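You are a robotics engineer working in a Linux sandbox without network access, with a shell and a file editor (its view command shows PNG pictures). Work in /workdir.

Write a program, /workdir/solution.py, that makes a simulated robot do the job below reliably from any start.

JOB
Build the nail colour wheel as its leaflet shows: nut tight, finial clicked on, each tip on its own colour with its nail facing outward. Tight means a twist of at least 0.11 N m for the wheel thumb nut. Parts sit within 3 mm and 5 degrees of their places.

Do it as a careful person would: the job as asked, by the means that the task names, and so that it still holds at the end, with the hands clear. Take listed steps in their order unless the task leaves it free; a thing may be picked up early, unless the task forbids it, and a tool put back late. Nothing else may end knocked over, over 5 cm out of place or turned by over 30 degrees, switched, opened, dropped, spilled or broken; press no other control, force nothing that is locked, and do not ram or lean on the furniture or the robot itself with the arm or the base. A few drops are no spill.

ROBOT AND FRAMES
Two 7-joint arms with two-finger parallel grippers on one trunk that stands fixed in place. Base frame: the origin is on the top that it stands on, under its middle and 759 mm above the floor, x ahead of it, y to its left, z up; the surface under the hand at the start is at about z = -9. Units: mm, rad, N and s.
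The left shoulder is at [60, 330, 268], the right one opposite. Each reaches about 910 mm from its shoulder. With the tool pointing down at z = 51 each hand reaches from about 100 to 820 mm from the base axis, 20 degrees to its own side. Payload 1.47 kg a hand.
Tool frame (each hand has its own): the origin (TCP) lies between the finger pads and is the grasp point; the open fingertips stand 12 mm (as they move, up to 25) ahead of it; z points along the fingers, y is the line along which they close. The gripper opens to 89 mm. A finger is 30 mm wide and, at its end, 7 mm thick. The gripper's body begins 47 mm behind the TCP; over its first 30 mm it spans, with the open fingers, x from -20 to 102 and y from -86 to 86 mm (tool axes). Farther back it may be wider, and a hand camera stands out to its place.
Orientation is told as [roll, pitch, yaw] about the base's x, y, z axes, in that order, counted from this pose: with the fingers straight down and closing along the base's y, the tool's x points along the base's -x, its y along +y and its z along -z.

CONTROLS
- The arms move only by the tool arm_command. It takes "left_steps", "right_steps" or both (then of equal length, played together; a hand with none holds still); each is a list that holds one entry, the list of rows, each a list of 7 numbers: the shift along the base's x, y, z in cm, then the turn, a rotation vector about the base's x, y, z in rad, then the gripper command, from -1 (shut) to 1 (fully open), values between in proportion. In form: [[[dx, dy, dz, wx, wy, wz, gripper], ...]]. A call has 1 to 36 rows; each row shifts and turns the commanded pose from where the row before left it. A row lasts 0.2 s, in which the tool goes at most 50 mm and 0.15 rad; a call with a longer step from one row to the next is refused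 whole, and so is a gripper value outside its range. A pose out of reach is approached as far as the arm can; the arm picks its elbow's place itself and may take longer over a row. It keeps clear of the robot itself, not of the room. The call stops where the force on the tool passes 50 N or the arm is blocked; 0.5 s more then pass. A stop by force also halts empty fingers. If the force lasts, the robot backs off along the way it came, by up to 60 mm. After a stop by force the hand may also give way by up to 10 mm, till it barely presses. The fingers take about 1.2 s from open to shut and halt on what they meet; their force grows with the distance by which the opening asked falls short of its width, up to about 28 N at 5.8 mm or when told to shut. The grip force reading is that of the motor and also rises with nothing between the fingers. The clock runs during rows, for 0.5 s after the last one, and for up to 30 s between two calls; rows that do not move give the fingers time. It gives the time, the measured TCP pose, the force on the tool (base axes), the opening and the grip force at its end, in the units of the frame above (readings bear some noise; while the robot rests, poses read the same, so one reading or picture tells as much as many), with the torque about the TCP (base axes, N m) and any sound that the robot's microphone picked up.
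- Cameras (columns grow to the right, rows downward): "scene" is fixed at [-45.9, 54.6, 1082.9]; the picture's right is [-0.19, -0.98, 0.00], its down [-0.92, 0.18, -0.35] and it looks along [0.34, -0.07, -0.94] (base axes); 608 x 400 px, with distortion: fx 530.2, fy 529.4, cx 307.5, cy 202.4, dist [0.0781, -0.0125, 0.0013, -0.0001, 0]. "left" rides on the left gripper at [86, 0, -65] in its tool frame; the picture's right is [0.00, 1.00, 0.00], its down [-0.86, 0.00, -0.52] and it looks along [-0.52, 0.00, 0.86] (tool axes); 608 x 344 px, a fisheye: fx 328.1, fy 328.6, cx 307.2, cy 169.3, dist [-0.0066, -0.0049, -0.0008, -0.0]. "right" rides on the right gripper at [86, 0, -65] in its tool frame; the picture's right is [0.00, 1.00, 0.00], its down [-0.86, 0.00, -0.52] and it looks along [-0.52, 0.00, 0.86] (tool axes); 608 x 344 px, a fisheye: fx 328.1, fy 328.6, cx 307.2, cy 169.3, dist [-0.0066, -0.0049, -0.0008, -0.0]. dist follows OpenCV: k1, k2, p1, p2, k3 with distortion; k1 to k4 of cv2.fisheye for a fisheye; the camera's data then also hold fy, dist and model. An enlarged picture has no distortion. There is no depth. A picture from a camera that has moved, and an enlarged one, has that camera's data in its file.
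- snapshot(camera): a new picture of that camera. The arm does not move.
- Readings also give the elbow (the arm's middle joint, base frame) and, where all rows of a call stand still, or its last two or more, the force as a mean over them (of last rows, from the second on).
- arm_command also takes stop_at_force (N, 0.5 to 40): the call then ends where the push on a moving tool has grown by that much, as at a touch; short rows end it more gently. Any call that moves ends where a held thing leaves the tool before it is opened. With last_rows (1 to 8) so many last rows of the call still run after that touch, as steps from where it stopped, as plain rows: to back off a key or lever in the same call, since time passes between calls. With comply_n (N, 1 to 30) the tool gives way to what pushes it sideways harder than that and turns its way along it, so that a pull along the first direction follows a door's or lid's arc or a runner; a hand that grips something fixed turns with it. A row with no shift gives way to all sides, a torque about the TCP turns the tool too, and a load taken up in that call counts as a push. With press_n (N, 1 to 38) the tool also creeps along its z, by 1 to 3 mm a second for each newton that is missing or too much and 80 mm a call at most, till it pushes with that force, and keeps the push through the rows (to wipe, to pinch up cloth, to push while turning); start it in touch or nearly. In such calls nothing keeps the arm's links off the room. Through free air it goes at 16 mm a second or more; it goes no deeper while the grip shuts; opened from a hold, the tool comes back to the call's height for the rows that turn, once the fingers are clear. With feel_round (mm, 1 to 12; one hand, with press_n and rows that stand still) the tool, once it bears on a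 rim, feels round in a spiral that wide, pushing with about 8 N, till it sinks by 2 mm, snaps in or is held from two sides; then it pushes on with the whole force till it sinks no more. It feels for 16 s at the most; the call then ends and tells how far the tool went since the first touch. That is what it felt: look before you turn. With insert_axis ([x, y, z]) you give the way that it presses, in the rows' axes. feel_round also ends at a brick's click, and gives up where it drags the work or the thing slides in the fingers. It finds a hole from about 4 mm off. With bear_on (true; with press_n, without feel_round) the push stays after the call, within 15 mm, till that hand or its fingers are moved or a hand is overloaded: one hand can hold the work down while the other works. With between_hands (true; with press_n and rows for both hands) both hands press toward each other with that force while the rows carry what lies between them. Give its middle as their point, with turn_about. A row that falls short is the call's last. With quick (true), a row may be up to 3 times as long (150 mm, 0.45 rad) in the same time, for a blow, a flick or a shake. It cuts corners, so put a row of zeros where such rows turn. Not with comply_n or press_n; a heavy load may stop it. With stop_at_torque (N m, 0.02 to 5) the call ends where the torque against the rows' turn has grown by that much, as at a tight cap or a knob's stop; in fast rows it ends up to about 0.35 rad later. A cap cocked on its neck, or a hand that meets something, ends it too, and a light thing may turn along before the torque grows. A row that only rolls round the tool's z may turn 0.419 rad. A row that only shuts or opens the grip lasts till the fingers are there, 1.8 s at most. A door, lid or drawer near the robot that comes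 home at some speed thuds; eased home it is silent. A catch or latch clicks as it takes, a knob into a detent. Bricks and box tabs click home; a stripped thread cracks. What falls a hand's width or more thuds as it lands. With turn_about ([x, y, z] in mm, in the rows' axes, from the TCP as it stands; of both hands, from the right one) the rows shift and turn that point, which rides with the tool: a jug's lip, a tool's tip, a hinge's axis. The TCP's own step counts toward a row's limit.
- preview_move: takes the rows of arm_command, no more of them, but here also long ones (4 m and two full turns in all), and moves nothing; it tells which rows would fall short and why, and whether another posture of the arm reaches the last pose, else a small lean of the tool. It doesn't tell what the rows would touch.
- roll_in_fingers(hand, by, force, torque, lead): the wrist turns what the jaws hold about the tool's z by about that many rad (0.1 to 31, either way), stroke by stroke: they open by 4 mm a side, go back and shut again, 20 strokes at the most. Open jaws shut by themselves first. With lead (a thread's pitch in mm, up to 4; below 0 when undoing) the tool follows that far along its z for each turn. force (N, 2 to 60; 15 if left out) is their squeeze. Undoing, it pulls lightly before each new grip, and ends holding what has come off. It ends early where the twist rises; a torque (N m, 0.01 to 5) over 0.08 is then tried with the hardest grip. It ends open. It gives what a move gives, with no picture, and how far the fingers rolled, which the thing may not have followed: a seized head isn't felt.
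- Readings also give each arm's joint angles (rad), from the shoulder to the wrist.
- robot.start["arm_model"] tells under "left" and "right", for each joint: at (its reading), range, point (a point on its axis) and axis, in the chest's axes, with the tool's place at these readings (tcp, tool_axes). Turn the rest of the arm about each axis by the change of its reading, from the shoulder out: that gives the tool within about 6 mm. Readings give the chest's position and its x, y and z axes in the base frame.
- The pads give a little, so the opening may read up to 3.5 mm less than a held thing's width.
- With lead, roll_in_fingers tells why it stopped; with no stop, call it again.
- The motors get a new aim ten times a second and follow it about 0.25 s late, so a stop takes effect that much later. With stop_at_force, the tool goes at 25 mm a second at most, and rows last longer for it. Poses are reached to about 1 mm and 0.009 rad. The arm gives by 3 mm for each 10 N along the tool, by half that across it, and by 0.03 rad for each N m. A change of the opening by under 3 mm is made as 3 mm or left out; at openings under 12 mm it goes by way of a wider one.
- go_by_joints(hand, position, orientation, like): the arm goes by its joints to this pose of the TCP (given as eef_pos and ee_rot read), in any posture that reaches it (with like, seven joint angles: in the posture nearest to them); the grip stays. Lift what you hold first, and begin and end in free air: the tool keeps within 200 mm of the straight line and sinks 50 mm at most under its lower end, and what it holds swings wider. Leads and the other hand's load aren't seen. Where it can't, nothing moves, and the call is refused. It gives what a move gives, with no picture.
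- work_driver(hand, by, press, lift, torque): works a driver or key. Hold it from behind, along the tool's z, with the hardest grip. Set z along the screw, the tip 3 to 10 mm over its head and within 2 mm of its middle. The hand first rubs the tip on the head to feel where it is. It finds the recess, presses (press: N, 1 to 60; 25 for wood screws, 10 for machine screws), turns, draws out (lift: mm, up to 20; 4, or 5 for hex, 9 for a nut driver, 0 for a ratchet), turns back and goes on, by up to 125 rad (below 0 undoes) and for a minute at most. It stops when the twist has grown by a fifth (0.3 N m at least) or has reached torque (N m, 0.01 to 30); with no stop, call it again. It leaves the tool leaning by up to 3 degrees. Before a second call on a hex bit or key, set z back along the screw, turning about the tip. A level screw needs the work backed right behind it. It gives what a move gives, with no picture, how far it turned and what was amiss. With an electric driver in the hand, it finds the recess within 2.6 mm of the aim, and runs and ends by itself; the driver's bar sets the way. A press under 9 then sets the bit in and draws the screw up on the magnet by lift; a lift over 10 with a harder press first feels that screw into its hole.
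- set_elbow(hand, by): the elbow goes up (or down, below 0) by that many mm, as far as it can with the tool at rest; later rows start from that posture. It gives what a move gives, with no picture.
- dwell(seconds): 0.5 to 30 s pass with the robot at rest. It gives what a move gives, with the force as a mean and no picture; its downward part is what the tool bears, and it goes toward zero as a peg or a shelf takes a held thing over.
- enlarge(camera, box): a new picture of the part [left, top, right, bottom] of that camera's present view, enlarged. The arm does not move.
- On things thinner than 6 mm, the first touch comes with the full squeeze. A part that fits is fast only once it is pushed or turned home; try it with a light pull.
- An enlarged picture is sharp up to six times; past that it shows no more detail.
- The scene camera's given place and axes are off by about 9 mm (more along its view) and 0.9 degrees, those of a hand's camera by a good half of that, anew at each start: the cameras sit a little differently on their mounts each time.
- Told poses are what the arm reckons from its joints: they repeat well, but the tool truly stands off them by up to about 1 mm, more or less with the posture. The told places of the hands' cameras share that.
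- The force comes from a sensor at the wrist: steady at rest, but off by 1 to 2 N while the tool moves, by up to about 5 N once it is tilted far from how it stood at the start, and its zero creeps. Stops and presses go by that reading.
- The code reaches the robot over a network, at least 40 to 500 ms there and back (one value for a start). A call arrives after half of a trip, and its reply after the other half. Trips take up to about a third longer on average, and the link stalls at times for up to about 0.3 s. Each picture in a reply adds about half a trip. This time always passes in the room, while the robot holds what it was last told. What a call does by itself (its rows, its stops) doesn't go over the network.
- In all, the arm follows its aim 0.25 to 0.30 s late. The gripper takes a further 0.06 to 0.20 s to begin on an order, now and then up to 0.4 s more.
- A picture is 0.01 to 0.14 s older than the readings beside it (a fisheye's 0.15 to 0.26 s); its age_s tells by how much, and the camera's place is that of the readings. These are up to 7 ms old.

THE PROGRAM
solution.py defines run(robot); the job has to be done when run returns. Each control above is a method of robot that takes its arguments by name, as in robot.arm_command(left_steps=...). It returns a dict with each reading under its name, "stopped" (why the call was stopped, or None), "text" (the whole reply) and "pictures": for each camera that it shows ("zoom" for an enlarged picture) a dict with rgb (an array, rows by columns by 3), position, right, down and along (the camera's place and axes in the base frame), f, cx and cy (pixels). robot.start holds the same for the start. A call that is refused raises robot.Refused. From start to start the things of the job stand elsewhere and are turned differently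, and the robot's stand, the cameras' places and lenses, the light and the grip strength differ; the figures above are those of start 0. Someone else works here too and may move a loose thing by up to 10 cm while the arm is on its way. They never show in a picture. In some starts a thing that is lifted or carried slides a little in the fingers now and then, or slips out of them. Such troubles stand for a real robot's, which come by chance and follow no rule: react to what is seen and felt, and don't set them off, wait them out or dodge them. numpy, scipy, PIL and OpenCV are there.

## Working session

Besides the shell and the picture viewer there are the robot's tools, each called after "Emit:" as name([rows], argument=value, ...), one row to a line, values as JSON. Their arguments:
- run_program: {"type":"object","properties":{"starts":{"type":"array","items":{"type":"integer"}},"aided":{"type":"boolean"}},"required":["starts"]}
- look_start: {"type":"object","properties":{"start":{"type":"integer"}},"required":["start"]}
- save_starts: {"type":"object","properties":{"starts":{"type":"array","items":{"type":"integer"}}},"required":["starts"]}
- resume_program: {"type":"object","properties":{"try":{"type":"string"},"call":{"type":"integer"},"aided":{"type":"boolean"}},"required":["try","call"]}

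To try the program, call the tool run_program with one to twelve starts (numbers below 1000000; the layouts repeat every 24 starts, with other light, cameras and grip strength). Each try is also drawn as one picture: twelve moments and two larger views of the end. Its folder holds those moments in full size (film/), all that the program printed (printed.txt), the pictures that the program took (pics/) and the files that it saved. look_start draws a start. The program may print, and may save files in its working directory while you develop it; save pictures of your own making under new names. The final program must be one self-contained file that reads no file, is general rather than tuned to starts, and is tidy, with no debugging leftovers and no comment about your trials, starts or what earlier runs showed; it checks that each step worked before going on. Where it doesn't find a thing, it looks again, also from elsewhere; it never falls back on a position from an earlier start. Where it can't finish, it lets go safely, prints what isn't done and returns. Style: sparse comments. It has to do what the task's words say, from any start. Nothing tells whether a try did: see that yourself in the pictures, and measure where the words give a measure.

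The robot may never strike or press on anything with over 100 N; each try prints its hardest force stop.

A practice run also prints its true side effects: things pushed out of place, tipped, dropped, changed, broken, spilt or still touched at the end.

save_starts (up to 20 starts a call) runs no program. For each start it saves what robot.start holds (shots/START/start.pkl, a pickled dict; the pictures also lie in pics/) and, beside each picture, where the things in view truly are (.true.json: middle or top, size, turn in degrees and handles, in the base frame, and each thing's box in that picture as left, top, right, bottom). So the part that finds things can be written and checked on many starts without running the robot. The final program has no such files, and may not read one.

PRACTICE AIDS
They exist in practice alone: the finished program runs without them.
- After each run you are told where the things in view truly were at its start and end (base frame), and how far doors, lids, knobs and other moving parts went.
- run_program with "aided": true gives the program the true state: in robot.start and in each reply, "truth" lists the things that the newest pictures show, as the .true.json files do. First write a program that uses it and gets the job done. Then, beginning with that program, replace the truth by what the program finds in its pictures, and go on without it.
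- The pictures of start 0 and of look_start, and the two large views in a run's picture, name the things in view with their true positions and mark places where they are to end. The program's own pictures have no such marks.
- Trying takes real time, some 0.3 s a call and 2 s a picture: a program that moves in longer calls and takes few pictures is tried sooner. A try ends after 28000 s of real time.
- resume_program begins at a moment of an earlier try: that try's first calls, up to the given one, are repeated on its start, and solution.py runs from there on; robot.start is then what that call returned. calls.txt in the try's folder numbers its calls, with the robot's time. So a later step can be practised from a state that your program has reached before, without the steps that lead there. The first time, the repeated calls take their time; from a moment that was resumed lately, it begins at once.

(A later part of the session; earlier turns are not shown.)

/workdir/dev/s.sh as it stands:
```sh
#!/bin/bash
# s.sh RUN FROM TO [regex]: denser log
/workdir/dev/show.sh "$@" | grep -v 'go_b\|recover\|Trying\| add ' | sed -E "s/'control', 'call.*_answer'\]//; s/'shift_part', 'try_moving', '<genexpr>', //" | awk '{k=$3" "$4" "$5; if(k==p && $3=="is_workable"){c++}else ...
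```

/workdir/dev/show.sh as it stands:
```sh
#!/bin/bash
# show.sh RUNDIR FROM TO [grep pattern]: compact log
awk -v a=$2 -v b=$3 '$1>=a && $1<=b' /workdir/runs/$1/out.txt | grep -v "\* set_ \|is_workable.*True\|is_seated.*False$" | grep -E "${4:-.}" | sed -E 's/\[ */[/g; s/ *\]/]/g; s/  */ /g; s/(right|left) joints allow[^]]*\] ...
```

```bash
cd /workdir && cat dev/src/40_arm.py; cat dev/t_drop.py
```

```text
# ---------------------------------------------------------------- the arms

SHOULDER = np.array([60.0, 330.0, 268.0])
UPPER_ARM, FOREARM, WRIST_BACK, WRIST_OFFSET = 297.7, 351.2, 247.0, 76.0
OPEN = 89.0
POINT_DOWN = frame(axes=np.diag([-1.0, 1.0, -1.0]))
HAND_CAMERA = frame((86, 0, -65), np.column_stack([Y, (-0.8563, 0, -0.5165), (-0.5165, 0, 0.8563)]))
LOOK_DOWN = 0.54
# The middle and the half width of the azimuths that the left arm uses; the right arm mirrors them.
SWING = (-0.5, 2.85)
LONGEST_LEG = np.array([1.3, 250, 500, 4, 1.2, 1.2])
Posture = namedtuple('Posture', 'links strain')


def fingertip(gap):
    """How far the fingertips stand ahead of the TCP."""
    return np.sqrt(55 ** 2 - ((gap - 17) / 2) ** 2) - 29.7


def paired(boxes):
    return np.sort(np.concatenate([boxes, np.multiply(boxes, (1, -1, 1))]), axis=1)


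def finger_boxes(gap):
    """Pads, back plates and knuckles, as opposite corners in the tool's frame."""
    y, z = gap / 2, fingertip(gap)
    return paired([[(-16, y, z - 41), (16, y + 7.5, z)], [(-10, y, z - 50), (10, y + 15, z - 9)],
                   [(-11, y, -28), (11, y + 27, -21)], [(-11, y, -35), (11, y + 38, -28)]])


def body_boxes(gap):
    """Links, body and camera, with a few millimetres to spare."""
    return np.array([*paired([[(-13, 10, -80), (13, gap / 2 + 52, -35)]]), [(-30, -56, -160), (42, 56, -45)],
                     [(-60, -22, -125), (0, 22, -80)], [(0, -22, -135), (115, 22, -60)]])


def tool_pose(position, yaw, pitch=0.0, roll=0.0):
    return frame(position) @ turn(Z * yaw) @ turn(Y * pitch) @ turn(X * roll) @ POINT_DOWN


class Arm:
    """One arm. Its free moves run in polar coordinates about the shoulder:
    (azimuth, radius, height, wrist turn, pitch, roll)."""

    def __init__(self, robot, name):
        self.robot, self.name = robot, name
        self.side = 1 if name == 'left' else -1
        self.shoulder = SHOULDER * (1, self.side, 1)
        self.camera = Camera()
        self.lens = robot.start['pictures'][name]
        self.reply = robot.start
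        self.opening = OPEN
        self.aim = self.pose
        self.held = self.hold = None
        self.heard_snap = False

    def reading(self, name):
        return np.array(self.reply[f'{self.name}_{name}'], float)

    @property
    def pose(self):
        return tool_pose(self.reading('eef_pos'), *self.reading('ee_rot')[::-1])

    @property
    def gap(self):
        return float(self.reading('finger_gap'))

    @property
    def joints(self):
        return self.reading('joint angles')

    @property
    def force(self):
        return self.reading('wrist_force')

    @property
    def load(self):
        return None if self.held is None else place(self.hold, self.held.shape.cloud)

    @property
    def grasp(self):
        return inverse(self.hold)

    def distance(self, points):
        return norm((points - self.shoulder)[..., :2])

    def swing(self, pose):
        return wrap(self.side * bearing(pose[:3, 3] - self.shoulder) - SWING[0])

    def polar(self, pose):
        yaw, pitch, roll = Rotation.from_matrix((pose @ POINT_DOWN)[:3, :3]).as_euler('ZYX')
        azimuth = self.side * (SWING[0] + self.swing(pose))
        return np.array([azimuth, self.distance(pose[:3, 3]), pose[2, 3], wrap(yaw - azimuth - np.pi), pitch, roll])

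    def here(self):
        now = self.polar(self.aim)
        joint = self.side * self.joints[6]
        now[3] = joint + wrap(now[3] - joint)
        return now

    def pose_at(self, polar):
        azimuth, radius, height, wrist, pitch, roll = polar
        spot = self.shoulder[:2] + radius * np.array([np.cos(azimuth), np.sin(azimuth)])
        return tool_pose((*spot, height), azimuth + wrist + np.pi, pitch, roll)

    def posture(self, pose):
        """Hand, wrist and elbow points with the elbow up, and how awkward that is; None out of reach."""
        along = pose[:3, 2]
        knuckle = place(pose, -WRIST_BACK * Z)
        out = offset = unit((knuckle - self.shoulder) * (1, 1, 0))
        for _ in range(2):
            wrist = knuckle - WRIST_OFFSET * unit(offset - (offset @ along) * along)
            span = wrist - self.shoulder
            length = norm(span)
            if not 135 < length < 690 or span @ out < 80:
                return None
            out = unit(span * (1, 1, 0))
            bend = (UPPER_ARM ** 2 + length ** 2 - FOREARM ** 2) / (2 * UPPER_ARM * length)
            rise = np.arcsin(span[2] / length) + np.arccos(min(bend, 1))
            elbow = self.shoulder + UPPER_ARM * (np.cos(rise) * out + np.sin(rise) * Z)
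            slope = np.arctan2((wrist - elbow) @ out, elbow[2] - wrist[2]) - 0.22
            offset = np.sin(slope) * out - np.cos(slope) * Z
        kink = slope - np.arctan2(along @ out, -along[2]) + 0.5 * abs(out[0] * along[1] - out[1] * along[0])
        twist = abs(wrap(bearing(pose[:3, 1]) - bearing(out) + np.pi / 2))
        if length > 622 or kink < 0.2 or twist > 2.85 or abs(self.swing(pose)) > SWING[1]:
            return None
        strain = (2 * ramp(length, 250, 135) + ramp(length, 590, 622)
                  + 2 * ramp(kink, 0.5, 0.2) + 2 * ramp(twist, 1.5, 2.9) ** 2)
        return Posture(np.array([place(pose, -170 * Z), knuckle, wrist, elbow]), strain)

    def between(self, waypoints, shift=46.0, angle=0.14):
        """Poses along polar waypoints, no more than one step apart."""
        poses = []
        for a, b in zip(waypoints, waypoints[1:]):
            d = b - a
            size = max(norm(np.array([d[0] * max(a[1], b[1]), d[1], d[2]])) / shift,
                       (np.hypot(d[0] + d[3], d[4]) + abs(d[5])) / angle)
            if size > 1e-6:
                poses += [self.pose_at(a + d * share) for share in np.linspace(0, 1, int(size) + 2)[1:]]
        return poses

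    def steps(self, poses):
        grip = 2 * self.opening / OPEN - 1
        rows = [[float(v) for v in (*(b[:3, 3] - a[:3, 3]) / 10, *rotation_between(a, b), grip)]
                for a, b in zip([self.aim, *poses], poses)]
        return {f'{self.name}_steps': [rows]}

    def play(self, poses, **options):
        """Goes through the poses and comes to rest; returns why that was stopped, or None."""
        poses = poses + [poses[-1] if poses else self.aim] * 2
        for first in range(0, len(poses), 36):
            batch, slack = poses[first:first + 36], 8 + 0.7 * norm(self.force)
            self.reply = self.robot.arm_command(**self.steps(batch), **options)
            self.heard_snap |= bool(re.search('heard:.*(snap|click)', self.reply['text']))
            self.track(batch[-1], self.reply['stopped'])
            if self.reply['stopped']:
                return self.reply['stopped']
            if 'press_n' not in options and not is_near(self.pose, batch[-1], slack, slack / 130):
                raise NoWay('the arm fell short of its pose')
        return None

    def track(self, aim, stopped):
        """Rows add to a commanded pose that is not told, so it is reckoned from the measured one."""
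        on_course = not stopped and is_near(aim, self.pose, 1.8, 0.02)
        self.aim = blend(aim, self.pose, 0.25 if on_course else 1)

    def control(self, name, **arguments):
        self.reply = getattr(self.robot, name)(hand=self.name, **arguments)
        self.track(self.aim, self.reply['stopped'])
        return self.reply['text']

    def can_follow(self, waypoints):
        poses = self.between(waypoints, 150, 0.5)
        poses = poses[::-(len(poses) // 37 + 1)][::-1]
        try:
            return 'fall short' not in self.robot.preview_move(**self.steps(poses or [self.aim]))['text']
        except self.robot.Refused:
            return False

    def follow(self, waypoints, is_roomy=lambda pose: True):
        for a, b in zip(waypoints, waypoints[1:]):
            stops = np.linspace(a, b, int(max(abs(b - a) / LONGEST_LEG) + 0.999) + 1)
            for leg in zip(stops, stops[1:]):
                if self.play(self.between(leg)):
                    raise Trouble(self.reply['stopped'])
                self.raise_elbow()
                if abs(self.joints[2]) > 0.55 and not self.is_wound_up() and is_roomy(self.aim):
                    self.square_up()

    def is_wound_up(self):
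        return abs(self.joints[2]) > 1.6 or abs(self.joints[4]) > 2

    def raise_elbow(self):
        """The planning takes the elbow to be up, but it drifts sideways as the arm moves."""
        posture = self.posture(self.aim)
        if posture and norm(posture.links[-1] - self.reading('elbow')) > 70:
            self.control('set_elbow', by=250)

    def square_up(self):
        """Untwists the upper arm and the forearm if there is room; the hand ends where it is."""
        swing, lift, twist, elbow = self.joints[:4]
        like = [wrap(swing + twist), lift * np.cos(twist), 0, elbow, 0, 1.3, self.side * self.polar(self.aim)[3]]
        with contextlib.suppress(self.robot.Refused):
            self.control('go_by_joints', position=self.reading('eef_pos').tolist(),
                         orientation=self.reading('ee_rot').tolist(), like=[float(angle) for angle in like])

    def move(self, goal, step=25.0, **options):
        """Goes in a straight line; returns why that was stopped, or None."""
        shift, rotation = goal[:3, 3] - self.aim[:3, 3], rotation_between(self.aim, goal)
        shares = np.linspace(0, 1, int(max(norm(shift) / step, norm(rotation) / 0.1)) + 2)[1:]
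        return self.play([blend(self.aim, goal, share) for share in shares], **options)

    def grip(self, opening):
        self.opening = opening
        self.play([self.aim])

    def picture(self, box, between_fingers=False):
        reply = self.robot.enlarge(camera=self.name, box=[int(v) for v in box])
        boxes = finger_boxes(self.gap)
        if between_fingers:
            boxes[:, 0, 0] = 7
        return View(reply['pictures']['zoom'], self.camera, [place(self.pose, box_corners(b)) for b in boxes])

    def zoom(self, point, radius, between_fingers=False):
        """An enlarged picture of what lies within the radius of a point."""
        q = place(inverse(self.pose @ HAND_CAMERA @ self.camera.correction()), point)
        f, size = self.lens['f'], np.shape(self.lens['rgb'])[1::-1]
        pixel = unit(q[:2]) * np.arctan2(norm(q[:2]), q[2]) * f + (self.lens['cx'], self.lens['cy'])
        half = int(np.clip(f * np.arctan(radius / norm(q)), 51, 150))
        pixel = np.clip(np.round(pixel), half, np.subtract(size, half))
        return self.picture([*(pixel - half), *(pixel + half)], between_fingers)
S['cap']=5400
_mount=Job.mount;DROPPED=set();WHICH=[]
def drop_mount(j,arm,goal):
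    part=arm.held;rng=np.random.default_rng(int(arm.reply['time']*10))
    if not WHICH: WHICH.extend([rng.choice(['nut','finial','green']),'red','purple'])
    if part.name in DROPPED or part.name not in WHICH: return _mount(j,arm,goal)
    DROPPED.add(part.name);w=j.parts['wheel']
    for _ in range(40):
        a=rng.uniform(0,6.3);r=rng.uniform(20,100);h=rng.uniform(85,105)
        if part.name=='red': a=bearing(j.board[:3,1])+rng.uniform(-.9,.9);r=rng.uniform(80,98);h=rng.uniform(60,100)
        p=w.pose[:3,3]+r*np.array([np.cos(a),np.sin(a),0])+h*Z
        try: j.travel(arm,arm.pose_at([*arm.polar(frame(p))[:3],rng.uniform(-2,2),0,0]),False)
        except NoWay: continue
        arm.grip(40);arm.grip(0);T=arm.robot.snapshot(camera='scene').get('truth',[])
        log('DROP',part.name,'r',r,'z',p[2]-w.pose[2,3],[(np.round(t['centre']).tolist(),norm((t['centre']-w.middle)[:2]).round().item(),round(t['centre'][2]-w.pose[2,3]-5),t['tilt']) for t in T if part.kind in t['name'] and (t['tilt']>5 or part.kind!='tip') and norm(t['centre']-w.middle)<200])
        raise Trouble('dropped')
    return _mount(j,arm,goal)
Job.mount=drop_mount
_close=Job.close_ups
def close_ups(j,arm,point,radius,count):
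    V=_close(j,arm,point,radius,count)
    if radius>60 and DROPPED:
        with open('drops.pkl','ab') as o: pickle.dump((S['n'],point,radius,state(j),[pack(v) for v in V],S['truth']),o)
    return V
Job.close_ups=close_ups
```

```bash
cd /workdir && grep -n "DROP" runs/031_start164/out.txt | cut -c1-250; W=170 dev/s.sh 031_start164 0 3000 | awk '/DROP/{f=1} f' | grep -v "hunt $" | head -70
```

```text
154: 580    964   DROP finial r 77.65 z 99.49 [([447.0, -222.0, 21.0], 76.0, -34, 0)]
 580 964 DROP finial r 77.65 z 99.49 [([447.0, -222.0, 21.0], 76.0, -34, 0)]
 580 964 !! Trouble dropped in ['try_plan', 'drop_mount'] ([0.27, 403.2, 149.91, -0.31, 0.0, -0.0], array([-0.5, -0.2, 0.7, 2.4, 
 582 968 seek 
 582 968 check_round [448 -222 150]
 593 979 examine r [460 -327 29] tip -> green[459.3 -326.6 28.7]t0 0.65 err[0.3 0.4 -0.3] yaw-0.4 T0
 593 979 hunt_round [448 -222 150]
 614 1004 examine r [448 -222 19] -> finial[447.5 -222.2 20.1]t0 0.49 err[0.5 -0.2 -0.9] T0
 614 1004 shift_part finial[447.5 -222.2 20.1]t0
 614 1004 measure_stack r
 625 1015 fit_stack 3 True 0.76 [0.2 0.6 -0.2] [0.1 -0 0.1] tilt 0.24
 625 1015 make_way r finial[447.5 -222.2 20.1]t0
 625 1015 nudge r finial[447.5 -222.2 20.1]t0
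 634 1026 examine r [447 -222 20] finial -> finial[447.3 -222 19.3]t0 0.48 err[0.3 0 -1.7] T0
 642 1044 * stop_=5 [474.5 -241.3 32.9] F [1.4 -0.5 2.1] TOUCH
 654 1061 examine r [448 -222 21] finial -> finial[445 -220.2 19.8]t0 0.46 err[-0 -0.2 -1.2] T0
 654 1061 shift_part finial[445 -220.2 19.8]t0
 654 1061 measure_stack r
 665 1073 fit_stack 3 True 0.78 [-0.2 -0.2 0.2] [-0.1 0.1 0] tilt 0.14
 665 1073 make_way r finial[445 -220.2 19.8]t0
 665 1073 nudge r finial[445 -220.2 19.8]t0
 674 1084 examine r [445 -220 20] finial -> finial[445 -220 19.9]t0 0.47 err[0 -0 -1.1] T0
 674 1084 nudge l finial[445 -220 19.9]t0
 690 1113 examine l [445 -220 20] finial -> finial[444.7 -219.4 21.1]t0 0.44 err[-0.3 0.6 0.1] T0
 690 1113 !! NoWay the finial cannot be reached in ['shift_part'] ([-0.98, 578.28, 128.58, 1.58, -0.0, 0.0], array([1.5, 0.5, -0.6, 1.7, 0.3, 1 , 1.4]))
 693 1118 unwind l
 699 1128 shift_part finial[444.7 -219.4 21.1]t0
 699 1128 measure_stack r
 713 1146 fit_stack 3 True 0.77 [0.4 -0.2 0.1] [0.1 0 -0] tilt 0.16
 713 1146 make_way r finial[444.7 -219.4 21.1]t0
 713 1146 nudge r finial[444.7 -219.4 21.1]t0
 722 1156 examine r [445 -219 21] finial -> finial[444.6 -220.4 18.9]t0 0.5 err[-0.4 -0.4 -2.1] T0
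 722 1156 nudge l finial[444.6 -220.4 18.9]t0
 740 1187 examine l [445 -220 19] finial -> finial[444.4 -219.6 21]t0 0.43 err[-0.6 0.4 0] T0
 740 1187 !! NoWay the finial cannot be reached in ['shift_part'] ([-0.98, 578.42, 127.65, 1.58, -0.0, -0.0], array([1.5, 0.5, -0.6, 1.7, 0.4, 1 , 1.4]))
 741 1190 unwind l
 748 1201 shift_part finial[444.4 -219.6 21]t0
 748 1201 measure_stack r
 762 1219 fit_stack 3 True 0.77 [-0 0.2 -0.2] [-0 -0 0] tilt 0.17
 762 1219 make_way r finial[444.4 -219.6 21]t0
 762 1219 nudge r finial[444.4 -219.6 21]t0
 771 1230 examine r [444 -220 21] finial -> finial[444.6 -220 19.1]t0 0.51 err[-0.4 -0 -1.9] T0
 771 1230 nudge l finial[444.6 -220 19.1]t0
 789 1261 examine l [445 -220 19] finial -> finial[444.7 -219.3 21.2]t0 0.46 err[-0.3 0.7 0.2] T0
 789 1261 !! NoWay the finial cannot be reached in ['shift_part'] ([-0.98, 577.97, 127.97, 1.58, 0.0, 0.0], array([1.5, 0.5, -0.6, 1.7, 0.4, 1 , 1.4]))
 792 1266 unwind l
 798 1276 shift_part finial[444.7 -219.3 21.2]t0
 798 1276 measure_stack r
 812 1294 fit_stack 3 True 0.77 [0.1 -0.1 0] [0 0 -0] tilt 0.16
 812 1294 make_way r finial[444.7 -219.3 21.2]t0
 812 1294 nudge r finial[444.7 -219.3 21.2]t0
 821 1305 examine r [445 -219 21] finial -> finial[444.5 -220.3 18.8]t0 0.5 err[-0.5 -0.3 -2.2] T0
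 821 1305 nudge l finial[444.5 -220.3 18.8]t0
 839 1336 examine l [445 -220 19] finial -> finial[444.5 -219.5 20.8]t0 0.46 err[-0.5 0.5 -0.2] T0
 839 1336 !! NoWay the finial cannot be reached in ['shift_part'] ([-0.98, 578.25, 127.69, 1.58, -0.0, 0.0], array([1.5, 0.5, -0.6, 1.7, 0.4, 1 , 1.4]))
 840 1338 unwind l
 847 1350 shift_part finial[444.5 -219.5 20.8]t0
 847 1350 measure_stack r
 861 1367 fit_stack 3 True 0.77 [0.1 0.1 -0] [-0 -0 0] tilt 0.17
 861 1367 make_way r finial[444.5 -219.5 20.8]t0
 861 1367 nudge r finial[444.5 -219.5 20.8]t0
 870 1378 examine r [445 -220 21] finial -> finial[444.4 -220.1 18.9]t0 0.51 err[-0.6 -0.1 -2.1] T0
 870 1378 nudge l finial[444.4 -220.1 18.9]t0
 888 1408 examine l [444 -220 19] finial -> finial[444.6 -219.7 21]t0 0.44 err[-0.4 0.3 -0] T0
 888 1408 !! NoWay the finial cannot be reached in ['shift_part'] ([-0.98, 578.0, 127.77, 1.58, 0.0, -0.0], array([1.5, 0.5, -0.6, 1.7, 0.4, 1 , 1.4]))
 889 1411 unwind l
 900 1429 real 2317.29
```

```bash
cd /workdir && cat dev/src/30_fit.py
```

```text
# ---------------------------------------------------------------- fitting shapes to pictures

Fit = namedtuple('Fit', 'score pose')
FREE = (5, 5, 5, 0.3, 0.3, 0.3)
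LEVEL = (5, 5, 5, 1e-4, 1e-4, 0.3)
NEUTRAL = 0.3


def slopes(image, sigma):
    smooth = cv2.GaussianBlur(image, (0, 0), sigma) * np.float32(sigma)
    return [cv2.Sobel(smooth, -1, *order, scale=1 / 8) for order in ((1, 0), (0, 1))]


@functools.lru_cache(maxsize=7)
def slopes_of(view, sigma):
    return slopes(view.colours(), sigma)


def edges_near(view, points, normals, reach, sigma):
    """Picture edges across each outline point: their offsets (mm) and how clear they are (0 to 1)."""
    pixels = view.project(points)
    across = view.project(points + normals) - pixels
    scale, across = norm(across), unit(across)
    half = int(reach * scale.mean()) + 4
    steps = np.arange(-half, half + 1)
    strip = pixels[:, None] + across[:, None] * steps[:, None]
    gx, gy = (sample(image, strip) for image in slopes_of(view, sigma))
    nx, ny = across.T[:, :, None, None]
    rise, drift = norm(gx * nx + gy * ny), norm(gy * nx - gx * ny)
    before, after = np.roll(rise, 1, 1), np.roll(rise, -1, 1)
    peaks = (rise > before) & (rise >= after) & (abs(steps) < half) & (sample(view.open, strip) > 0)
    crest = np.maximum(rise - ndimage.grey_opening(rise, (1, 13)) - 1.5 * drift, 0) * peaks
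    offsets = steps + 0.5 * (after - before) / np.maximum(2 * rise - before - after, 1e-3) * peaks
    return offsets / scale[:, None], crest / (crest + 3.0)


def refine(shape, pose, views, reach=2.0, spread=FREE, camera=None):
    """Pulls the outline onto the pictures' edges; the score is the share of it that they bear out.

    The spread says how far the pose may stray. Each picture may shift a little, as the arm's own
    reckoning does; a camera that is given has its mounting error adjusted as well.
    """
    mount = MOUNT_SPREAD / 5 if camera else np.full(6, 1e-6)
    prior = np.concatenate([spread, mount, np.full(2 * len(views), 0.2)]) ** -2.0
    sigmas = [round(np.clip(0.22 / view.pixel_size(place(pose, shape.middle)), 0.9, 2.2), 1) for view in views]
    moved, strips = np.zeros(len(prior)), []
    for slack in [*np.geomspace(reach, 0.25, 6), 0.25]:
        middle, strips = place(pose, shape.middle), []
        for k, view, sigma in zip(range(12, len(prior), 2), views, sigmas):
            axes, eye = view.pose[:3, :3], view.eye
            points, normals, lengths = shape.outline(frame(axes[:, :2] @ moved[k:k + 2]) @ pose, eye)
            shown = view.shows(points)
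            if shown.any():
                points, normals = points[shown], normals[shown]
                width = np.hypot(slack, 0.7 * view.pixel_size(middle))
                gains = np.zeros((len(points), len(prior)))
                gains[:, :12] = np.hstack([normals, np.cross(points - middle, normals),
                                           -normals @ axes, -np.cross(points - eye, normals) @ axes])
                gains[:, k:k + 2] = normals @ axes[:, :2]
                strips.append((gains, lengths[shown], width, *edges_near(view, points, normals, 2.5 * width, sigma)))
        step = np.zeros(len(prior))
        for _ in range(4):
            stiffness, pull = np.diag(prior), -prior * moved
            for gains, lengths, width, offsets, clear in strips:
                votes = clear ** 2 * np.exp(-0.5 * ((offsets - (gains @ step)[:, None]) / width) ** 2)
                weight = lengths / (votes.sum(1) + 0.15) / (4 * width ** 2)
                stiffness = stiffness + (gains.T * weight * votes.sum(1)) @ gains
                pull = pull + gains.T @ (weight * dot(votes, offsets))
            step = np.linalg.solve(stiffness, pull)
        moved += step
        pose = frame(middle + step[:3]) @ turn(step[3:6]) @ frame(-middle) @ pose
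        if camera:
            camera.error = camera.error + step[6:12]
    found = sum(lengths @ (clear * np.exp(-0.5 * (offsets / width) ** 2)).max(1)
                for _, lengths, width, offsets, clear in strips)
    return Fit(found / (sum(strip[1].sum() for strip in strips) + shape.radius), pose)


def best(fits):
    return max(fits, key=lambda fit: fit.score)


def paint_maps(view):
    """How well each pixel goes with each paint, in the order of the paints' numbers."""
    hue, saturation, value = cv2.split(cv2.cvtColor(cv2.GaussianBlur(view.colours(), (0, 0), 0.7), cv2.COLOR_RGB2HSV))
    saturation *= value / (value + 12)
    light = value / np.median(value[view.open > 0] if view.open.any() else value)
    coloured, dark = ramp(saturation, 0.14, 0.28), ramp(light, 0.8, 0.45)
    return [(1 - coloured) * ramp(light, 0.6, 1.0), np.maximum(coloured, dark),
            ramp(saturation, 0.25, 0.45) * ramp(abs(hue - 42), 28, 16), coloured * ramp(abs(hue - 330), 30, 18),
            (1 - coloured) * ramp(light, 0.8, 0.25), (1 - coloured) * ramp(abs(light - 0.63), 0.25, 0.12)]


def cue_maps(view, slack):
    """Edge maps by direction, then the paint maps; neutral where the picture shows nothing."""
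    gx, gy = slopes(view.colours(), 0.8)
    maps = []
    for angle in around(2 * DIRECTIONS)[:DIRECTIONS]:
        c, s = np.float32(np.cos(angle)), np.float32(np.sin(angle))
        rise = norm(gx * c + gy * s)
        rise = np.maximum(rise - 0.8 * norm(gy * c - gx * s) - 0.7 * cv2.blur(rise, (5, 5)), 0)
        maps.append(cv2.dilate(rise / (rise + 2), disc(slack)))
    maps = (np.array(maps + paint_maps(view), np.float32) - NEUTRAL) * view.open + NEUTRAL
    return np.pad(maps, ((0, 0), (1, 1), (1, 1)), constant_values=NEUTRAL)


def spread_over(weights, count):
    return np.searchsorted(np.cumsum(weights), (np.arange(count) + 0.5) / count * weights.sum())[:len(weights) * count]


def cue_scores(view, layers, layer, points, shifts):
    """The mean of the cues at these points in the camera's frame, for each shift."""
    x, y, z = points.T[:, None] + shifts.T[:, :, None]
    z = np.float32(view.f) / np.maximum(z, 10)
    column, row = (np.clip(v * z + np.float32(c + 1.5), 0, limit - 1).astype(np.int32)
                   for v, c, limit in zip((x, y), view.centre, layers.shape[:0:-1]))
    return layers.ravel().take((layer * layers.shape[1] + row) * layers.shape[2] + column).mean(1)


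def search(shape, views, turns, spots, size, keep=1, cues=40, slack=1):
    """Tries the shape's middle at all the spots in all the turns, at `size` mm a pixel."""
    centre = spots.mean(0)
    bounds = box_corners([spots.min(0) - shape.radius - 12, spots.max(0) + shape.radius + 12])
    views = [view.reduced(view.pixel_size(centre) / size, view.project(bounds))
             for view in views if view.pixel_size(centre) > 0.02]
    maps, fits = [cue_maps(view, slack) for view in views], []
    for rotation in turns:
        pose, scores = frame(centre) @ rotation @ frame(-shape.middle), np.zeros(len(spots))
        for view, layers in zip(views, maps):
            axes, eye = view.pose[:3, :3], view.eye
            points, normals, lengths = shape.outline(pose, eye)
            k = spread_over(lengths, cues)
            across = view.project(points[k] + normals[k]) - view.project(points[k])
            painted, paints, facing = shape.patches(pose, eye)
            j = spread_over(facing, cues // 2)
            directions = np.round(bearing(across.T) / np.pi * DIRECTIONS).astype(int) % DIRECTIONS
            layer = np.concatenate([directions, paints[j]])
            near = ((np.vstack([points[k], painted[j]]) - eye) @ axes).astype(np.float32)
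            shifts = ((spots - centre) @ axes).astype(np.float32)
            scores += np.concatenate([cue_scores(view, layers, layer, near, some)
                                      for some in np.array_split(shifts, len(spots) // 2000 + 1)]) / len(views)
        fits.append(Fit(scores.max(), frame(spots[scores.argmax()] - centre) @ pose))
    return sorted(fits, key=lambda fit: -fit.score)[:keep]


def block(centre, reach, step):
    """Spots on a lattice round a centre."""
    return centre + grid(*(np.arange(-(r // step), r // step + 1) * step for r in np.broadcast_to(reach, 3)))


def spins(count, span=2 * np.pi, start=np.eye(4)):
    return [frame(axes=start[:3, :3]) @ turn(Z * span * ((k + 0.5) / count - 0.5)) for k in range(count)]


def leanings(degrees, count):
    """Turns that tilt the axis by each of these angles, toward up to `count` sides."""
    return [turn(Z * side) @ turn(Y * tilt) for tilt in np.radians(degrees)
            for side in around(max(1, round(count * np.sin(tilt))))]


def likely_kinds(views, point):
    """The small parts whose colours show near a point."""
    spots = block(point, 15, 3)
    views = [view.reduced(view.pixel_size(point), view.project(block(point, 40, 40))) for view in views]
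    shares = np.mean([[sample(layer, view.project(spots)).mean() for layer in paint_maps(view)] for view in views], 0)
    return [kind for kind, paint in SMALL.items() if shares[paint - DIRECTIONS] > (0.01 if kind == 'tip' else 0.1)]


def spun(pose, views, keep):
    """The likeliest turns of a tip about its own axis."""
    shape = SHAPES['tip']
    return search(shape, views, spins(14, start=pose), block(place(pose, shape.middle), 3.6, 1.2), 1.0, keep)


def rough_shape(kind):
    return SHAPES['blank tip' if kind == 'tip' else kind]


def rough_fit(kind, views, point, may_lean):
    shape = rough_shape(kind)
    spots = block(point, (12, 12, 12), 2.4)
    tilts = [0, 80 if kind == 'finial' else 90] + [30, 60] * may_lean
    fits = [search(shape, views, leanings([tilt], 20), spots, 1.8, cues=24)[0] for tilt in tilts]
    if kind == 'tip':
        fits = [spun(fit.pose, views, 1)[0] for fit in fits]
    fit = best(refine(SHAPES[kind], fit.pose, views, 1.5) for fit in fits)
    return Fit(fit.score * ramp(paint_share(SHAPES[kind], fit.pose, views), 0, 0.25), fit.pose)


def close_fit(kind, views, point, reach=10):
    """The best pose of a small part whose middle lies within reach of the point."""
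    shape = rough_shape(kind)
    turns = leanings([0, 25, 50, 70, 90, 110] + ([135, 180] if kind in ('nut', 'finial') else []), 24)
    poses = [fit.pose for fit in search(shape, views, turns, block(point, reach, 2.5), 1.5, keep=4, cues=30)]
    poses += [search(shape, views, [rotation], block(point, reach, 1.5), 1.0)[0].pose
              for rotation in (turns[0], turns[-1])]
    if kind == 'nut':
        poses += [pose @ frame(19.9 * Z) @ turn(X * np.pi) for pose in poses]
    if kind == 'tip':
        poses = [fit.pose for pose in poses for fit in spun(pose, views, 2)]
    pose = best(refine(SHAPES[kind], pose, views, 1.5) for pose in poses).pose
    if kind == 'collar' and tilt_of(pose) > 1.7:
        pose = pose @ frame(2 * shape.middle) @ turn(X * np.pi)
    return polished(kind, pose, views)


def levelled(shape, pose):
    return frame(place(pose, shape.middle)) @ turn(Z * bearing(pose[:3, 0])) @ frame(-shape.middle)


def polished(kind, pose, views):
    """Refines a pose; a tip is also tried turned a little and turned round."""
    shape = SHAPES[kind]
    spin = (0, -0.3, 0.3, np.pi - 0.25, np.pi, np.pi + 0.25) if kind == 'tip' else (0,)
    pose = best(refine(shape, pose @ turn(Z * angle), views, 1.2) for angle in spin).pose
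    if tilt_of(pose) < 0.03:
        return refine(shape, levelled(shape, pose), views, 0.5, LEVEL)
    return refine(shape, pose, views, 0.5)


def large_fit(kind, views, point, reach, overview=None):
    """The best pose of the foot or the wheel; the wheel's x axis runs through its first colour."""
    shape = SHAPES[kind]
    turns = spins(4, np.pi / 5) if kind == 'wheel' else spins(1)
    size, slack = (4.5, 1) if overview else (2.5, 3)
    pose = search(shape, overview or views, turns, block(point, reach, 4.5), size, cues=60, slack=slack)[0].pose
    score, pose = refine(shape, refine(shape, pose, views, 5).pose, views)
    if kind == 'wheel':
        pose = min((pose @ turn(Z * spin) for spin in around(10)), key=lambda p: wheel_misfit(p, views))
    return Fit(score, pose)


def paint_share(shape, pose, views):
    """How well the colours go with the shape's paints, by the paint that goes worst."""
    shares, bounds = {}, block(pose[:3, 3], 3 * shape.radius, 3 * shape.radius)
    for view in views:
        points, paints, _ = shape.patches(pose, view.eye)
        view = view.reduced(2 * view.pixel_size(pose[:3, 3]), view.project(bounds))
        shown, maps = view.shows(points), paint_maps(view)
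        for paint in set(paints[shown]):
            pixels = view.project(points[shown & (paints == paint)])
            shares.setdefault(paint, []).extend(sample(maps[paint - DIRECTIONS], pixels))
    return min((np.mean(values) for values in shares.values()), default=0.0)


def colour_at(views, points):
    pixels = [sample(view.rgb, view.project(points))[view.shows(points)] * view.camera.gain for view in views]
    return np.median(np.vstack(pixels), axis=0) if any(map(len, pixels)) else None


def shade_misfit(colour, shade):
    """How badly a colour goes with a shade, whatever the light and the gloss on it."""
    paint = np.array(SHADES[shade])
    scatter = 0.015 ** 2 * np.eye(3) + 0.25 ** 2 * np.outer(paint, paint) + 0.12 ** 2
    miss = colour - 0.75 * paint - 0.08
    return np.log1p(miss @ np.linalg.solve(scatter, miss) / 4)


def wheel_misfit(pose, views):
    white = colour_at(views, place(pose, lathe([(27, PLATE)])[0]))
    colours = [colour_at(views, place(pose @ turn(Z * spin), grid([44, 52, 73], [-8, 0, 8], [PLATE])))
               for spin in around(10)]
    if white is None or all(colour is None for colour in colours):
        return np.inf
    return np.mean([shade_misfit(colour / white, shade)
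                    for colour, shade in zip(colours, SHADES) if colour is not None])


def shade_misfits(pose, views):
    """How badly a tip's nail goes with each shade, judged against its white base."""
    misfits, total = np.zeros(len(SHADES)), 1e-9
    for view in views:
        points, paints, facing = SHAPES['tip'].patches(pose, view.eye)
        nail, base = (colour_at([view], points[paints == paint]) for paint in (LACQUER, WHITE))
        if nail is not None and base is not None:
            weight = facing[(paints == LACQUER) & view.shows(points)].sum()
            misfits += weight * np.array([shade_misfit(nail / base, shade) for shade in SHADES])
            total += weight
    return dict(zip(SHADES, misfits / total))


def widely_coloured(view, scale):
    colours = view.colours()
    chroma = np.ptp(colours, axis=2) / (colours.max(2) + 12) > 0.2
    return cv2.morphologyEx(chroma.astype(np.uint8), cv2.MORPH_OPEN, disc(36 / scale))


def standing_out(view, height):
    """How much each pixel differs from its wider surroundings; large coloured things are left out."""
    colours = view.colours()
    scale = (view.eye[2] - height) / view.f
    view.open &= 1 - cv2.dilate(widely_coloured(view, scale), disc(30 / scale))
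    behind = cv2.medianBlur(view.rgb, int(35 / scale) * 2 + 1) * view.camera.gain
    change = (colours - behind) / (behind.mean(2, keepdims=True) + 20)
    change = abs(change.mean(2)) + 2 * np.ptp(change, axis=2)
    change = cv2.morphologyEx(change.astype(np.float32), cv2.MORPH_OPEN, disc(5 / scale))
    return cv2.GaussianBlur(ramp(change, 0.1, 0.45), (0, 0), 3.5 / scale)


def disc(diameter):
    return cv2.getStructuringElement(cv2.MORPH_ELLIPSE, (int(diameter / 2) * 2 + 1,) * 2)
```

```bash
cd /workdir && cat dev/src/70_plan.py
```

```text
# ---------------------------------------------------------------- choosing grasps and places

# A part's width, the height at which it is taken, the heights between which the pads bite,
# and the height that the pads must stay above when it is to stand.
Grip = namedtuple('Grip', 'width height low high floor')
GRIPS = {'foot': Grip(8, 59, 52, 66, 18), 'collar': Grip(24, 24, 3, 29, 1), 'wheel': Grip(32, 14.5, 8, 21, 7),
         'nut': Grip(25.3, 10, 5.5, 14.5, 0), 'finial': Grip(25.2, 19, 19.5, 21.5, 1),
         'tip': Grip(18, 14.5, 4, 17.5, 0)}
SPARE = 10.0
# What carries each part on the post, at what height, and how much higher it sits until it is made fast.
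SEATS = {'collar': ('foot', 16, 0), 'wheel': ('foot', 46, 0), 'nut': ('wheel', 22, 7), 'finial': ('wheel', 38, 2)}
# How high a part is held over its seat for aiming, and over any other place.
AIMING_RISE = {'collar': 100, 'wheel': 70, 'nut': 50, 'finial': 50, 'tip': 60}
CARRYING_RISE = 30
EASY_REACH = 440
BERTH = 108
PUSHING_LEANS = ((0, 0), (0.5, 0), (1.0, 0), (-0.5, 0), (0, 0.45), (0, -0.45))
Move = namedtuple('Move', 'cost grasp goal')


@functools.lru_cache
def pad_ends(width):
    outline = [(0, 0), (12, 0), (14.8, 1.2), (16, 4), (16, 12)]
    return np.vstack([grid([-x, x], np.outer([-1, 1], [gap / 2, gap / 2 + 7.5]).ravel(), [fingertip(gap) - back])
                      for x, back in outline for gap in (width, width + SPARE)])


def is_sidewise(grasp):
    """A grasp is the tool's pose in the part's frame."""
    return abs(grasp[2, 1]) < 0.35


def span(part, grasp):
    return GRIPS[part.kind].width if is_sidewise(grasp) else round(np.ptp(part.shape.edges[:, 0] @ grasp[:3, 1]), 1)


def bite(part, grasp):
    """How far the pads reach over the places where they touch the part."""
    grip = GRIPS[part.kind]
    points = np.outer(np.linspace(grip.low, grip.high, 7), Z) if is_sidewise(grasp) else part.shape.edges[:, 0]
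    x, y, z = place(inverse(grasp), points).T
    depth = np.minimum(16 - abs(x), fingertip(span(part, grasp)) - z)
    if is_sidewise(grasp):
        return depth.max()
    return min(np.percentile(depth[abs(y - end) < 0.5], 65) for end in (y.min(), y.max()))


def lean_of(tool):
    return np.pi - tilt_of(tool)


def lean_cost(lean):
    return 3 * abs(lean) + lean ** 2


def side_grasps(part, degrees, to_stand=True):
    """For each of these angles to the part's axis, the grasps from all round it."""
    grip, families = GRIPS[part.kind], []
    for angle in np.radians(degrees):
        height = grip.height if abs(angle) < 0.4 else (grip.low + grip.high) / 2
        grasp = frame(height * Z) @ turn(Y * angle) @ POINT_DOWN @ frame((7 - fingertip(grip.width)) * Z)
        grasp[2, 3] += to_stand * max(0, grip.floor - place(grasp, pad_ends(grip.width))[:, 2].min())
        families.append([turn(Z * (spin + bearing(part.pose[2]))) @ grasp for spin in around(48)])
    return families


def end_grasps(part, degrees):
    """Grasps on the two ends of a lying part, askew by each of these angles."""
    depth = 7 - fingertip(2 * part.shape.middle[2])
    from_above = frame(part.shape.middle) @ turn(Z * bearing(part.pose[2])) @ turn(Y * np.pi / 2) @ POINT_DOWN
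    return [[from_above @ turn(Z * (twist + skew)) @ turn(Y * pitch) @ frame((shift, 0, depth))
             for pitch in np.linspace(-1, 1, 11) for shift in (-10, -5, 0, 5, 10)]
            for twist in (-np.pi / 2, np.pi / 2) for skew in np.radians(degrees)]


def pushing_pose(spot, yaw, pitch, roll):
    """The pose that has the lowest edge of the shut fingers at a spot."""
    ends = place(tool_pose((0, 0, 0), yaw, pitch, roll), grid([-15, 15], [-7.5, 7.5], [fingertip(0)]))
    return tool_pose(spot - ends[ends[:, 2] < ends[:, 2].min() + 0.1].mean(0), yaw, pitch, roll)


def cheapest(moves):
    return sorted((move for move in moves if move.cost < np.inf), key=lambda move: move.cost)


class Planner(Scene):
    def __init__(self, robot):
        super().__init__(robot)
        self.builder = self.site = None
        self.tried = []
        self.stubborn = set()

    def seat(self, part):
        """Where a part belongs on what has been built so far."""
        if part.kind == 'tip':
            spin = around(10)[list(SHADES).index(part.name)]
            return self.parts['wheel'].pose @ turn(Z * spin) @ frame((PEG_RING, 0, PLATE))
        carrier, height, _ = SEATS[part.kind]
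        return frame(place(self.parts[carrier].pose, height * Z))

    def rated(self, arm, part, grasp, space, patient):
        """The grasp, drawn back till the pads are off the ground, with its cost."""
        tool, width = part.pose @ grasp, span(part, grasp)
        if lean_of(tool) > 1.2:
            return Move(np.inf, grasp, None)
        pads, up = place(tool, pad_ends(width)), Z - tool[2, 1] * tool[:3, 1]
        tool[:3, 3] += up / up[2] * max(0, (space.ground(pads) - pads[:, 2]).max() + 1.2)
        grasp = inverse(part.pose) @ tool
        depth = bite(part, grasp)
        cost = space.cost(arm, tool, width + SPARE) if depth > (2 if patient else 3.5) else np.inf
        repeats = sum(is_near(tool, other, 10, 0.3) for other in self.tried)
        return Move(cost + lean_cost(lean_of(tool)) + 4 * ramp(depth, 6, 2) + 3 * repeats, grasp, None)

    def moves(self, arm, part, families, keep, goals, patient=False):
        """The best grasps of each family with their best goals; `goals` gives a grasp's goals and their costs."""
        space, found = self.space([part]), []
        for family in families:
            for cost, grasp, _ in cheapest(self.rated(arm, part, g, space, patient) for g in family)[:keep]:
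                gap = span(part, grasp) + SPARE
                found += cheapest(Move(cost + extra + space.cost(arm, goal @ grasp, gap), grasp, goal)
                                  for goal, extra in goals(grasp))[:2]
        return cheapest(found)

    def mounting_moves(self, arm, part, patient):
        if tilt_of(part.pose) > 0.3:
            return []
        goals = [(self.seat(part) @ turn(Z * spin), 0) for spin in around(1 if part.kind == 'tip' else 16)]
        return self.moves(arm, part, side_grasps(part, (0, -10, 10, -20, 20)), 48 if part.kind == 'tip' else 5,
                          lambda grasp: goals, patient)

    def standing_moves(self, arm, part, patient):
        degrees = np.arange(-67.5, 68, 7.5) if part.kind in SMALL else np.arange(-30, 31, 10)
        goals = functools.partial(self.parked, part, self.free_spots(arm, part), False)
        return self.moves(arm, part, side_grasps(part, degrees), 2, goals, patient)

    def lying_moves(self, arm, part, patient):
        """Moves that lay a part down where it is easier to take."""
        if part.kind not in SMALL or tilt_of(part.pose) < 0.6:
            return []
        families = side_grasps(part, np.arange(-180, 180, 15), to_stand=False)
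        if patient:
            families += end_grasps(part, (-20, 0, 20) if part.kind == 'tip' else range(-60, 61, 15))
        elif part.kind != 'tip':
            families += end_grasps(part, [0])
        goals = functools.partial(self.parked, part, self.free_spots(arm, part), True)
        return self.moves(arm, part, families, 2, goals, patient)

    def parked(self, part, spots, lying, grasp):
        """Poses, with their costs, in which a part so grasped can be set on the spots."""
        rest = 1.38 if part.kind == 'finial' else np.pi / 2
        hinge = unit(np.cross(grasp[2, :3] + 1e-3 * X, Z))
        for tilt in (-rest, rest) if lying else (0,):
            up = place(turn(hinge * tilt), grasp[2, :3])
            for yaw in around(12) if up[2] < -np.cos(1.2) else ():
                tool = tool_pose((0, 0, 0), yaw, np.arcsin(up[0]), np.arctan2(up[1], -up[2]))
                pose = tool @ inverse(grasp)
                pads = place(tool, pad_ends(span(part, grasp)))
                lowest = np.vstack([place(pose, part.shape.cloud), pads])[:, 2].min()
                origin = np.array([*place(pose, part.shape.middle)[:2], lowest])
                for spot, cost in spots:
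                    inward = pose[:3, 2] @ unit((self.builder.shoulder - spot) * (1, 1, 0))
                    yield frame(spot - origin) @ pose, cost + lean_cost(lean_of(tool)) + 3 * ramp(inward, -0.3, 1)

    def pushes(self, arm, part, space):
        """Poses of the shut fingers in a part's place, each with a shift that may give the part more room."""
        level, body = part.cloud[:, 2].min(), place(part.pose, RANDOM.uniform(0.1, 1.4) * part.shape.middle)
        tools = [(pushing_pose(aside + (*body[:2], level + 2), yaw, *lean), norm(aside) / 5)
                 for yaw in around(16) for lean in PUSHING_LEANS for aside in block(0, (7, 7, 0), 7)]
        tools = cheapest(Move(cost + space.cost(arm, tool, 0) / 2 + lean_of(tool), tool, None) for tool, cost in tools)
        for shift in lathe([(20, 0), (35, 0), (60, 0)], 16).reshape(-1, 3):
            cramped = ramp(space.tree.query(body + shift + 35 * Z)[0], 40, 10)
            blocked = space.tree.query(np.linspace(body, body + shift, 8))[0].min() < 6
            falls = space.ground(body + shift) < level - 12
            for cost, tool, _ in tools:
                yield Move(cost + 5 * cramped + 4 * blocked + 6 * falls + RANDOM.random(), tool, shift)

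    def strokes(self, arm, part):
        """Clear ways to push a part: the poses over the start, at the start and at the end, and the part's shift."""
        space, crowded = self.space([part]), self.space()
        for _, tool, shift in cheapest(self.pushes(arm, part, space)):
            poses = [frame(shift - back * unit(shift)) @ tool for back in range(15, 150, 5)]
            poses = list(itertools.takewhile(lambda pose: space.allows(arm, pose, 0, None, 1.5), poses))
            for start in poses[int(norm(shift) / 5):]:
                above = crowded.hover(arm, start, 0, None) if crowded.allows(arm, start, 0, None, 2) else None
                if above is not None:
                    yield above, start, poses[0], shift
                    break

    def level_spots(self, radius):
        """Places on or beside the board where a disc of this radius lies flat."""
        spots = place(self.board, block((0, 0, 0), BOARD * (1, 1, 0) + (0, 80, 0), 10))
        heights = self.ground(spots[:, None] + lathe([(radius, 0)], 16)[0])
        spots[:, 2] = heights[:, 0]
        return spots[(np.ptp(heights, axis=1) == 0) & (heights[:, 0] != 0)]

    def in_the_way(self, points, site, radius, berth):
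        """Whether things of this radius lie where the foot has yet to pass, or within a berth round the site."""
        start = self.parts['foot'].middle if 'foot' in self.parts else site
        passed = segment_distance(points[:, :2], start[:2] + 0.01, site[:2]) < 68 + radius
        return passed | (norm((points - site)[:, :2]) < berth + radius)

    def crowd(self, site):
        """The parts that would be hard to take beside a wheel built here; lying ones need more room."""
        berths = {part: 0 if part.kind == 'wheel' else BERTH if tilt_of(part.pose) < 0.3 else BERTH + 60
                  for part in self.loose() if part.kind != 'foot'}
        return [part for part, berth in berths.items() if self.in_the_way(part.cloud, site, 0, berth).any()]

    def neighbours(self, part):
        """The small parts that could be taken from round this one, the nearest first."""
        distances = {other: norm((other.middle - part.middle) * (1, 1, 3)) for other in self.parts.values()
                     if other.kind in (['tip'] if other in self.stack else SMALL) and other is not part}
        return [other for other in sorted(distances, key=distances.get) if distances[other] < 100]

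    def free_spots(self, arm, part, count=8):
        """Roomy places within reach of this arm and the building arm, with their costs."""
        radius = part.shape.radius
        spots = self.level_spots(radius + 4)
        others = self.space([part]).cloud
        room = cKDTree(others[others[:, 2] < 140, :2]).query(spots[:, :2])[0] - radius
        elbow_room = cKDTree(others[abs(others[:, 2] - 200) < 70, :2]).query(spots[:, :2])[0]
        own, builders = (abs(a.distance(spots) - EASY_REACH) for a in (arm, self.builder))
        costs = (norm(spots - part.middle) / 300 + 3 * ramp(room, 70, 15) + 1.5 * ~self.on_board(spots)
                 + 2 * ramp(builders, 100, 230) + 2 * ramp(own, 100, 300) + 3 * ramp(elbow_room, 170, 60))
        usable = ((room > 15) & (builders < 240) & (own < 360) & (norm(spots - part.middle) > 40)
                  & ~self.in_the_way(spots, self.site, radius + 8, 0 if part.kind == 'wheel' else BERTH))
        chosen = []
        for k in sorted(np.flatnonzero(usable), key=costs.__getitem__):
            if len(chosen) < count and all(norm(spots[k] - spot) > 50 for spot, _ in chosen):
                chosen.append((spots[k], costs[k]))
        return chosen

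    def can_build(self, arm, site, space):
        """Whether the arm can turn the nut and reach every peg of a wheel built here."""
        nut = [arm.pose_at([*arm.polar(frame(site + 95 * Z))[:3], wrist, 0, 0]) for wrist in np.linspace(-2.7, 2.7, 9)]
        pegs = [[tool_pose(site + place(turn(Z * spin), (PEG_RING, 0, 84)), spin + side) for side in (-1.57, 1.57)]
                for spin in around(10)]
        return (abs(arm.distance(site) - EASY_REACH) < 165 and arm.side * arm.polar(frame(site))[0] > -1.0
                and all(space.allows(arm, pose, 40) for pose in nut)
                and all(any(space.allows(arm, pose, 28) for pose in poses) for poses in pegs))

    def choose_site(self):
        """Where to build, and with which arm: where the foot stands if that will do, else close by."""
        foot, space = self.parts['foot'], self.space(self.parts.values())
        here, spots = foot.pose[:3, 3], self.level_spots(62)

        def effort(spot):
            awkward = min(abs(arm.distance(spot) - EASY_REACH) for arm in self.arms)
            clearing = [2000 if part.name in self.stubborn else 400 if part.kind == 'wheel' else 70
                        for part in self.crowd(spot)]
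            return norm(spot - here) + sum(clearing) + 2 * max(0, awkward - 130)

        sites = sorted(spots[self.on_board(spots) & (space.tree.query(spots + 40 * Z)[0] > 95)], key=effort)
        is_level = tilt_of(foot.pose) < 0.035 and np.ptp(self.ground(here + lathe([(40, 0)])[0])) == 0
        if is_level and effort(here) < 2000:
            sites.insert(0, here)
        for site in sites:
            for arm in sorted(self.arms, key=lambda a: abs(a.distance(site) - EASY_REACH)):
                if self.can_build(arm, site, space):
                    self.builder, self.site = arm, site
                    return
        raise Trouble('there is no place to build within reach')

    def site_away_from(self, part):
        """A place to which the stack can be carried to get it clear of a part, or None."""
        spots, space = self.level_spots(62), self.space(self.parts.values())
        spots = spots[self.on_board(spots) & (norm(spots - part.middle) > norm(self.site - part.middle) + 40)]
        for site in sorted(spots, key=lambda spot: norm(spot - self.site) - 2 * min(norm(spot - part.middle), 170)):
            is_barred = any(self.in_the_way(other.cloud, site, -18 if other is part else 20, 0).any()
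                            for other in self.loose())
            if not is_barred and self.can_build(self.builder, site, space):
                return site
        return None

    def is_workable(self, arm, part, move, rise=CARRYING_RISE, patient=False):
        """Whether the whole carry has a clear way that the arm can follow."""
        self.use(arm)
        space, gap = self.space([part]), span(part, move.grasp) + SPARE
        load = place(inverse(move.grasp), part.shape.cloud)
        start, end = part.pose @ move.grasp, move.goal @ move.grasp
        hovers = [space.hover(arm, start, gap, None), space.hover(arm, start, gap, load, CARRYING_RISE),
                  space.hover(arm, end, gap, load, rise)]
        if any(pose is None for pose in hovers):
            return False
        before, after, over = map(arm.polar, hovers)
        coming = next(self.space().routes(arm, arm.here(), before, gap, None, patient), None)
        going = coming and next(space.routes(arm, after, over, gap, load, patient), None)
        return bool(going) and arm.can_follow([*coming, arm.polar(start), *going, arm.polar(end)])
```

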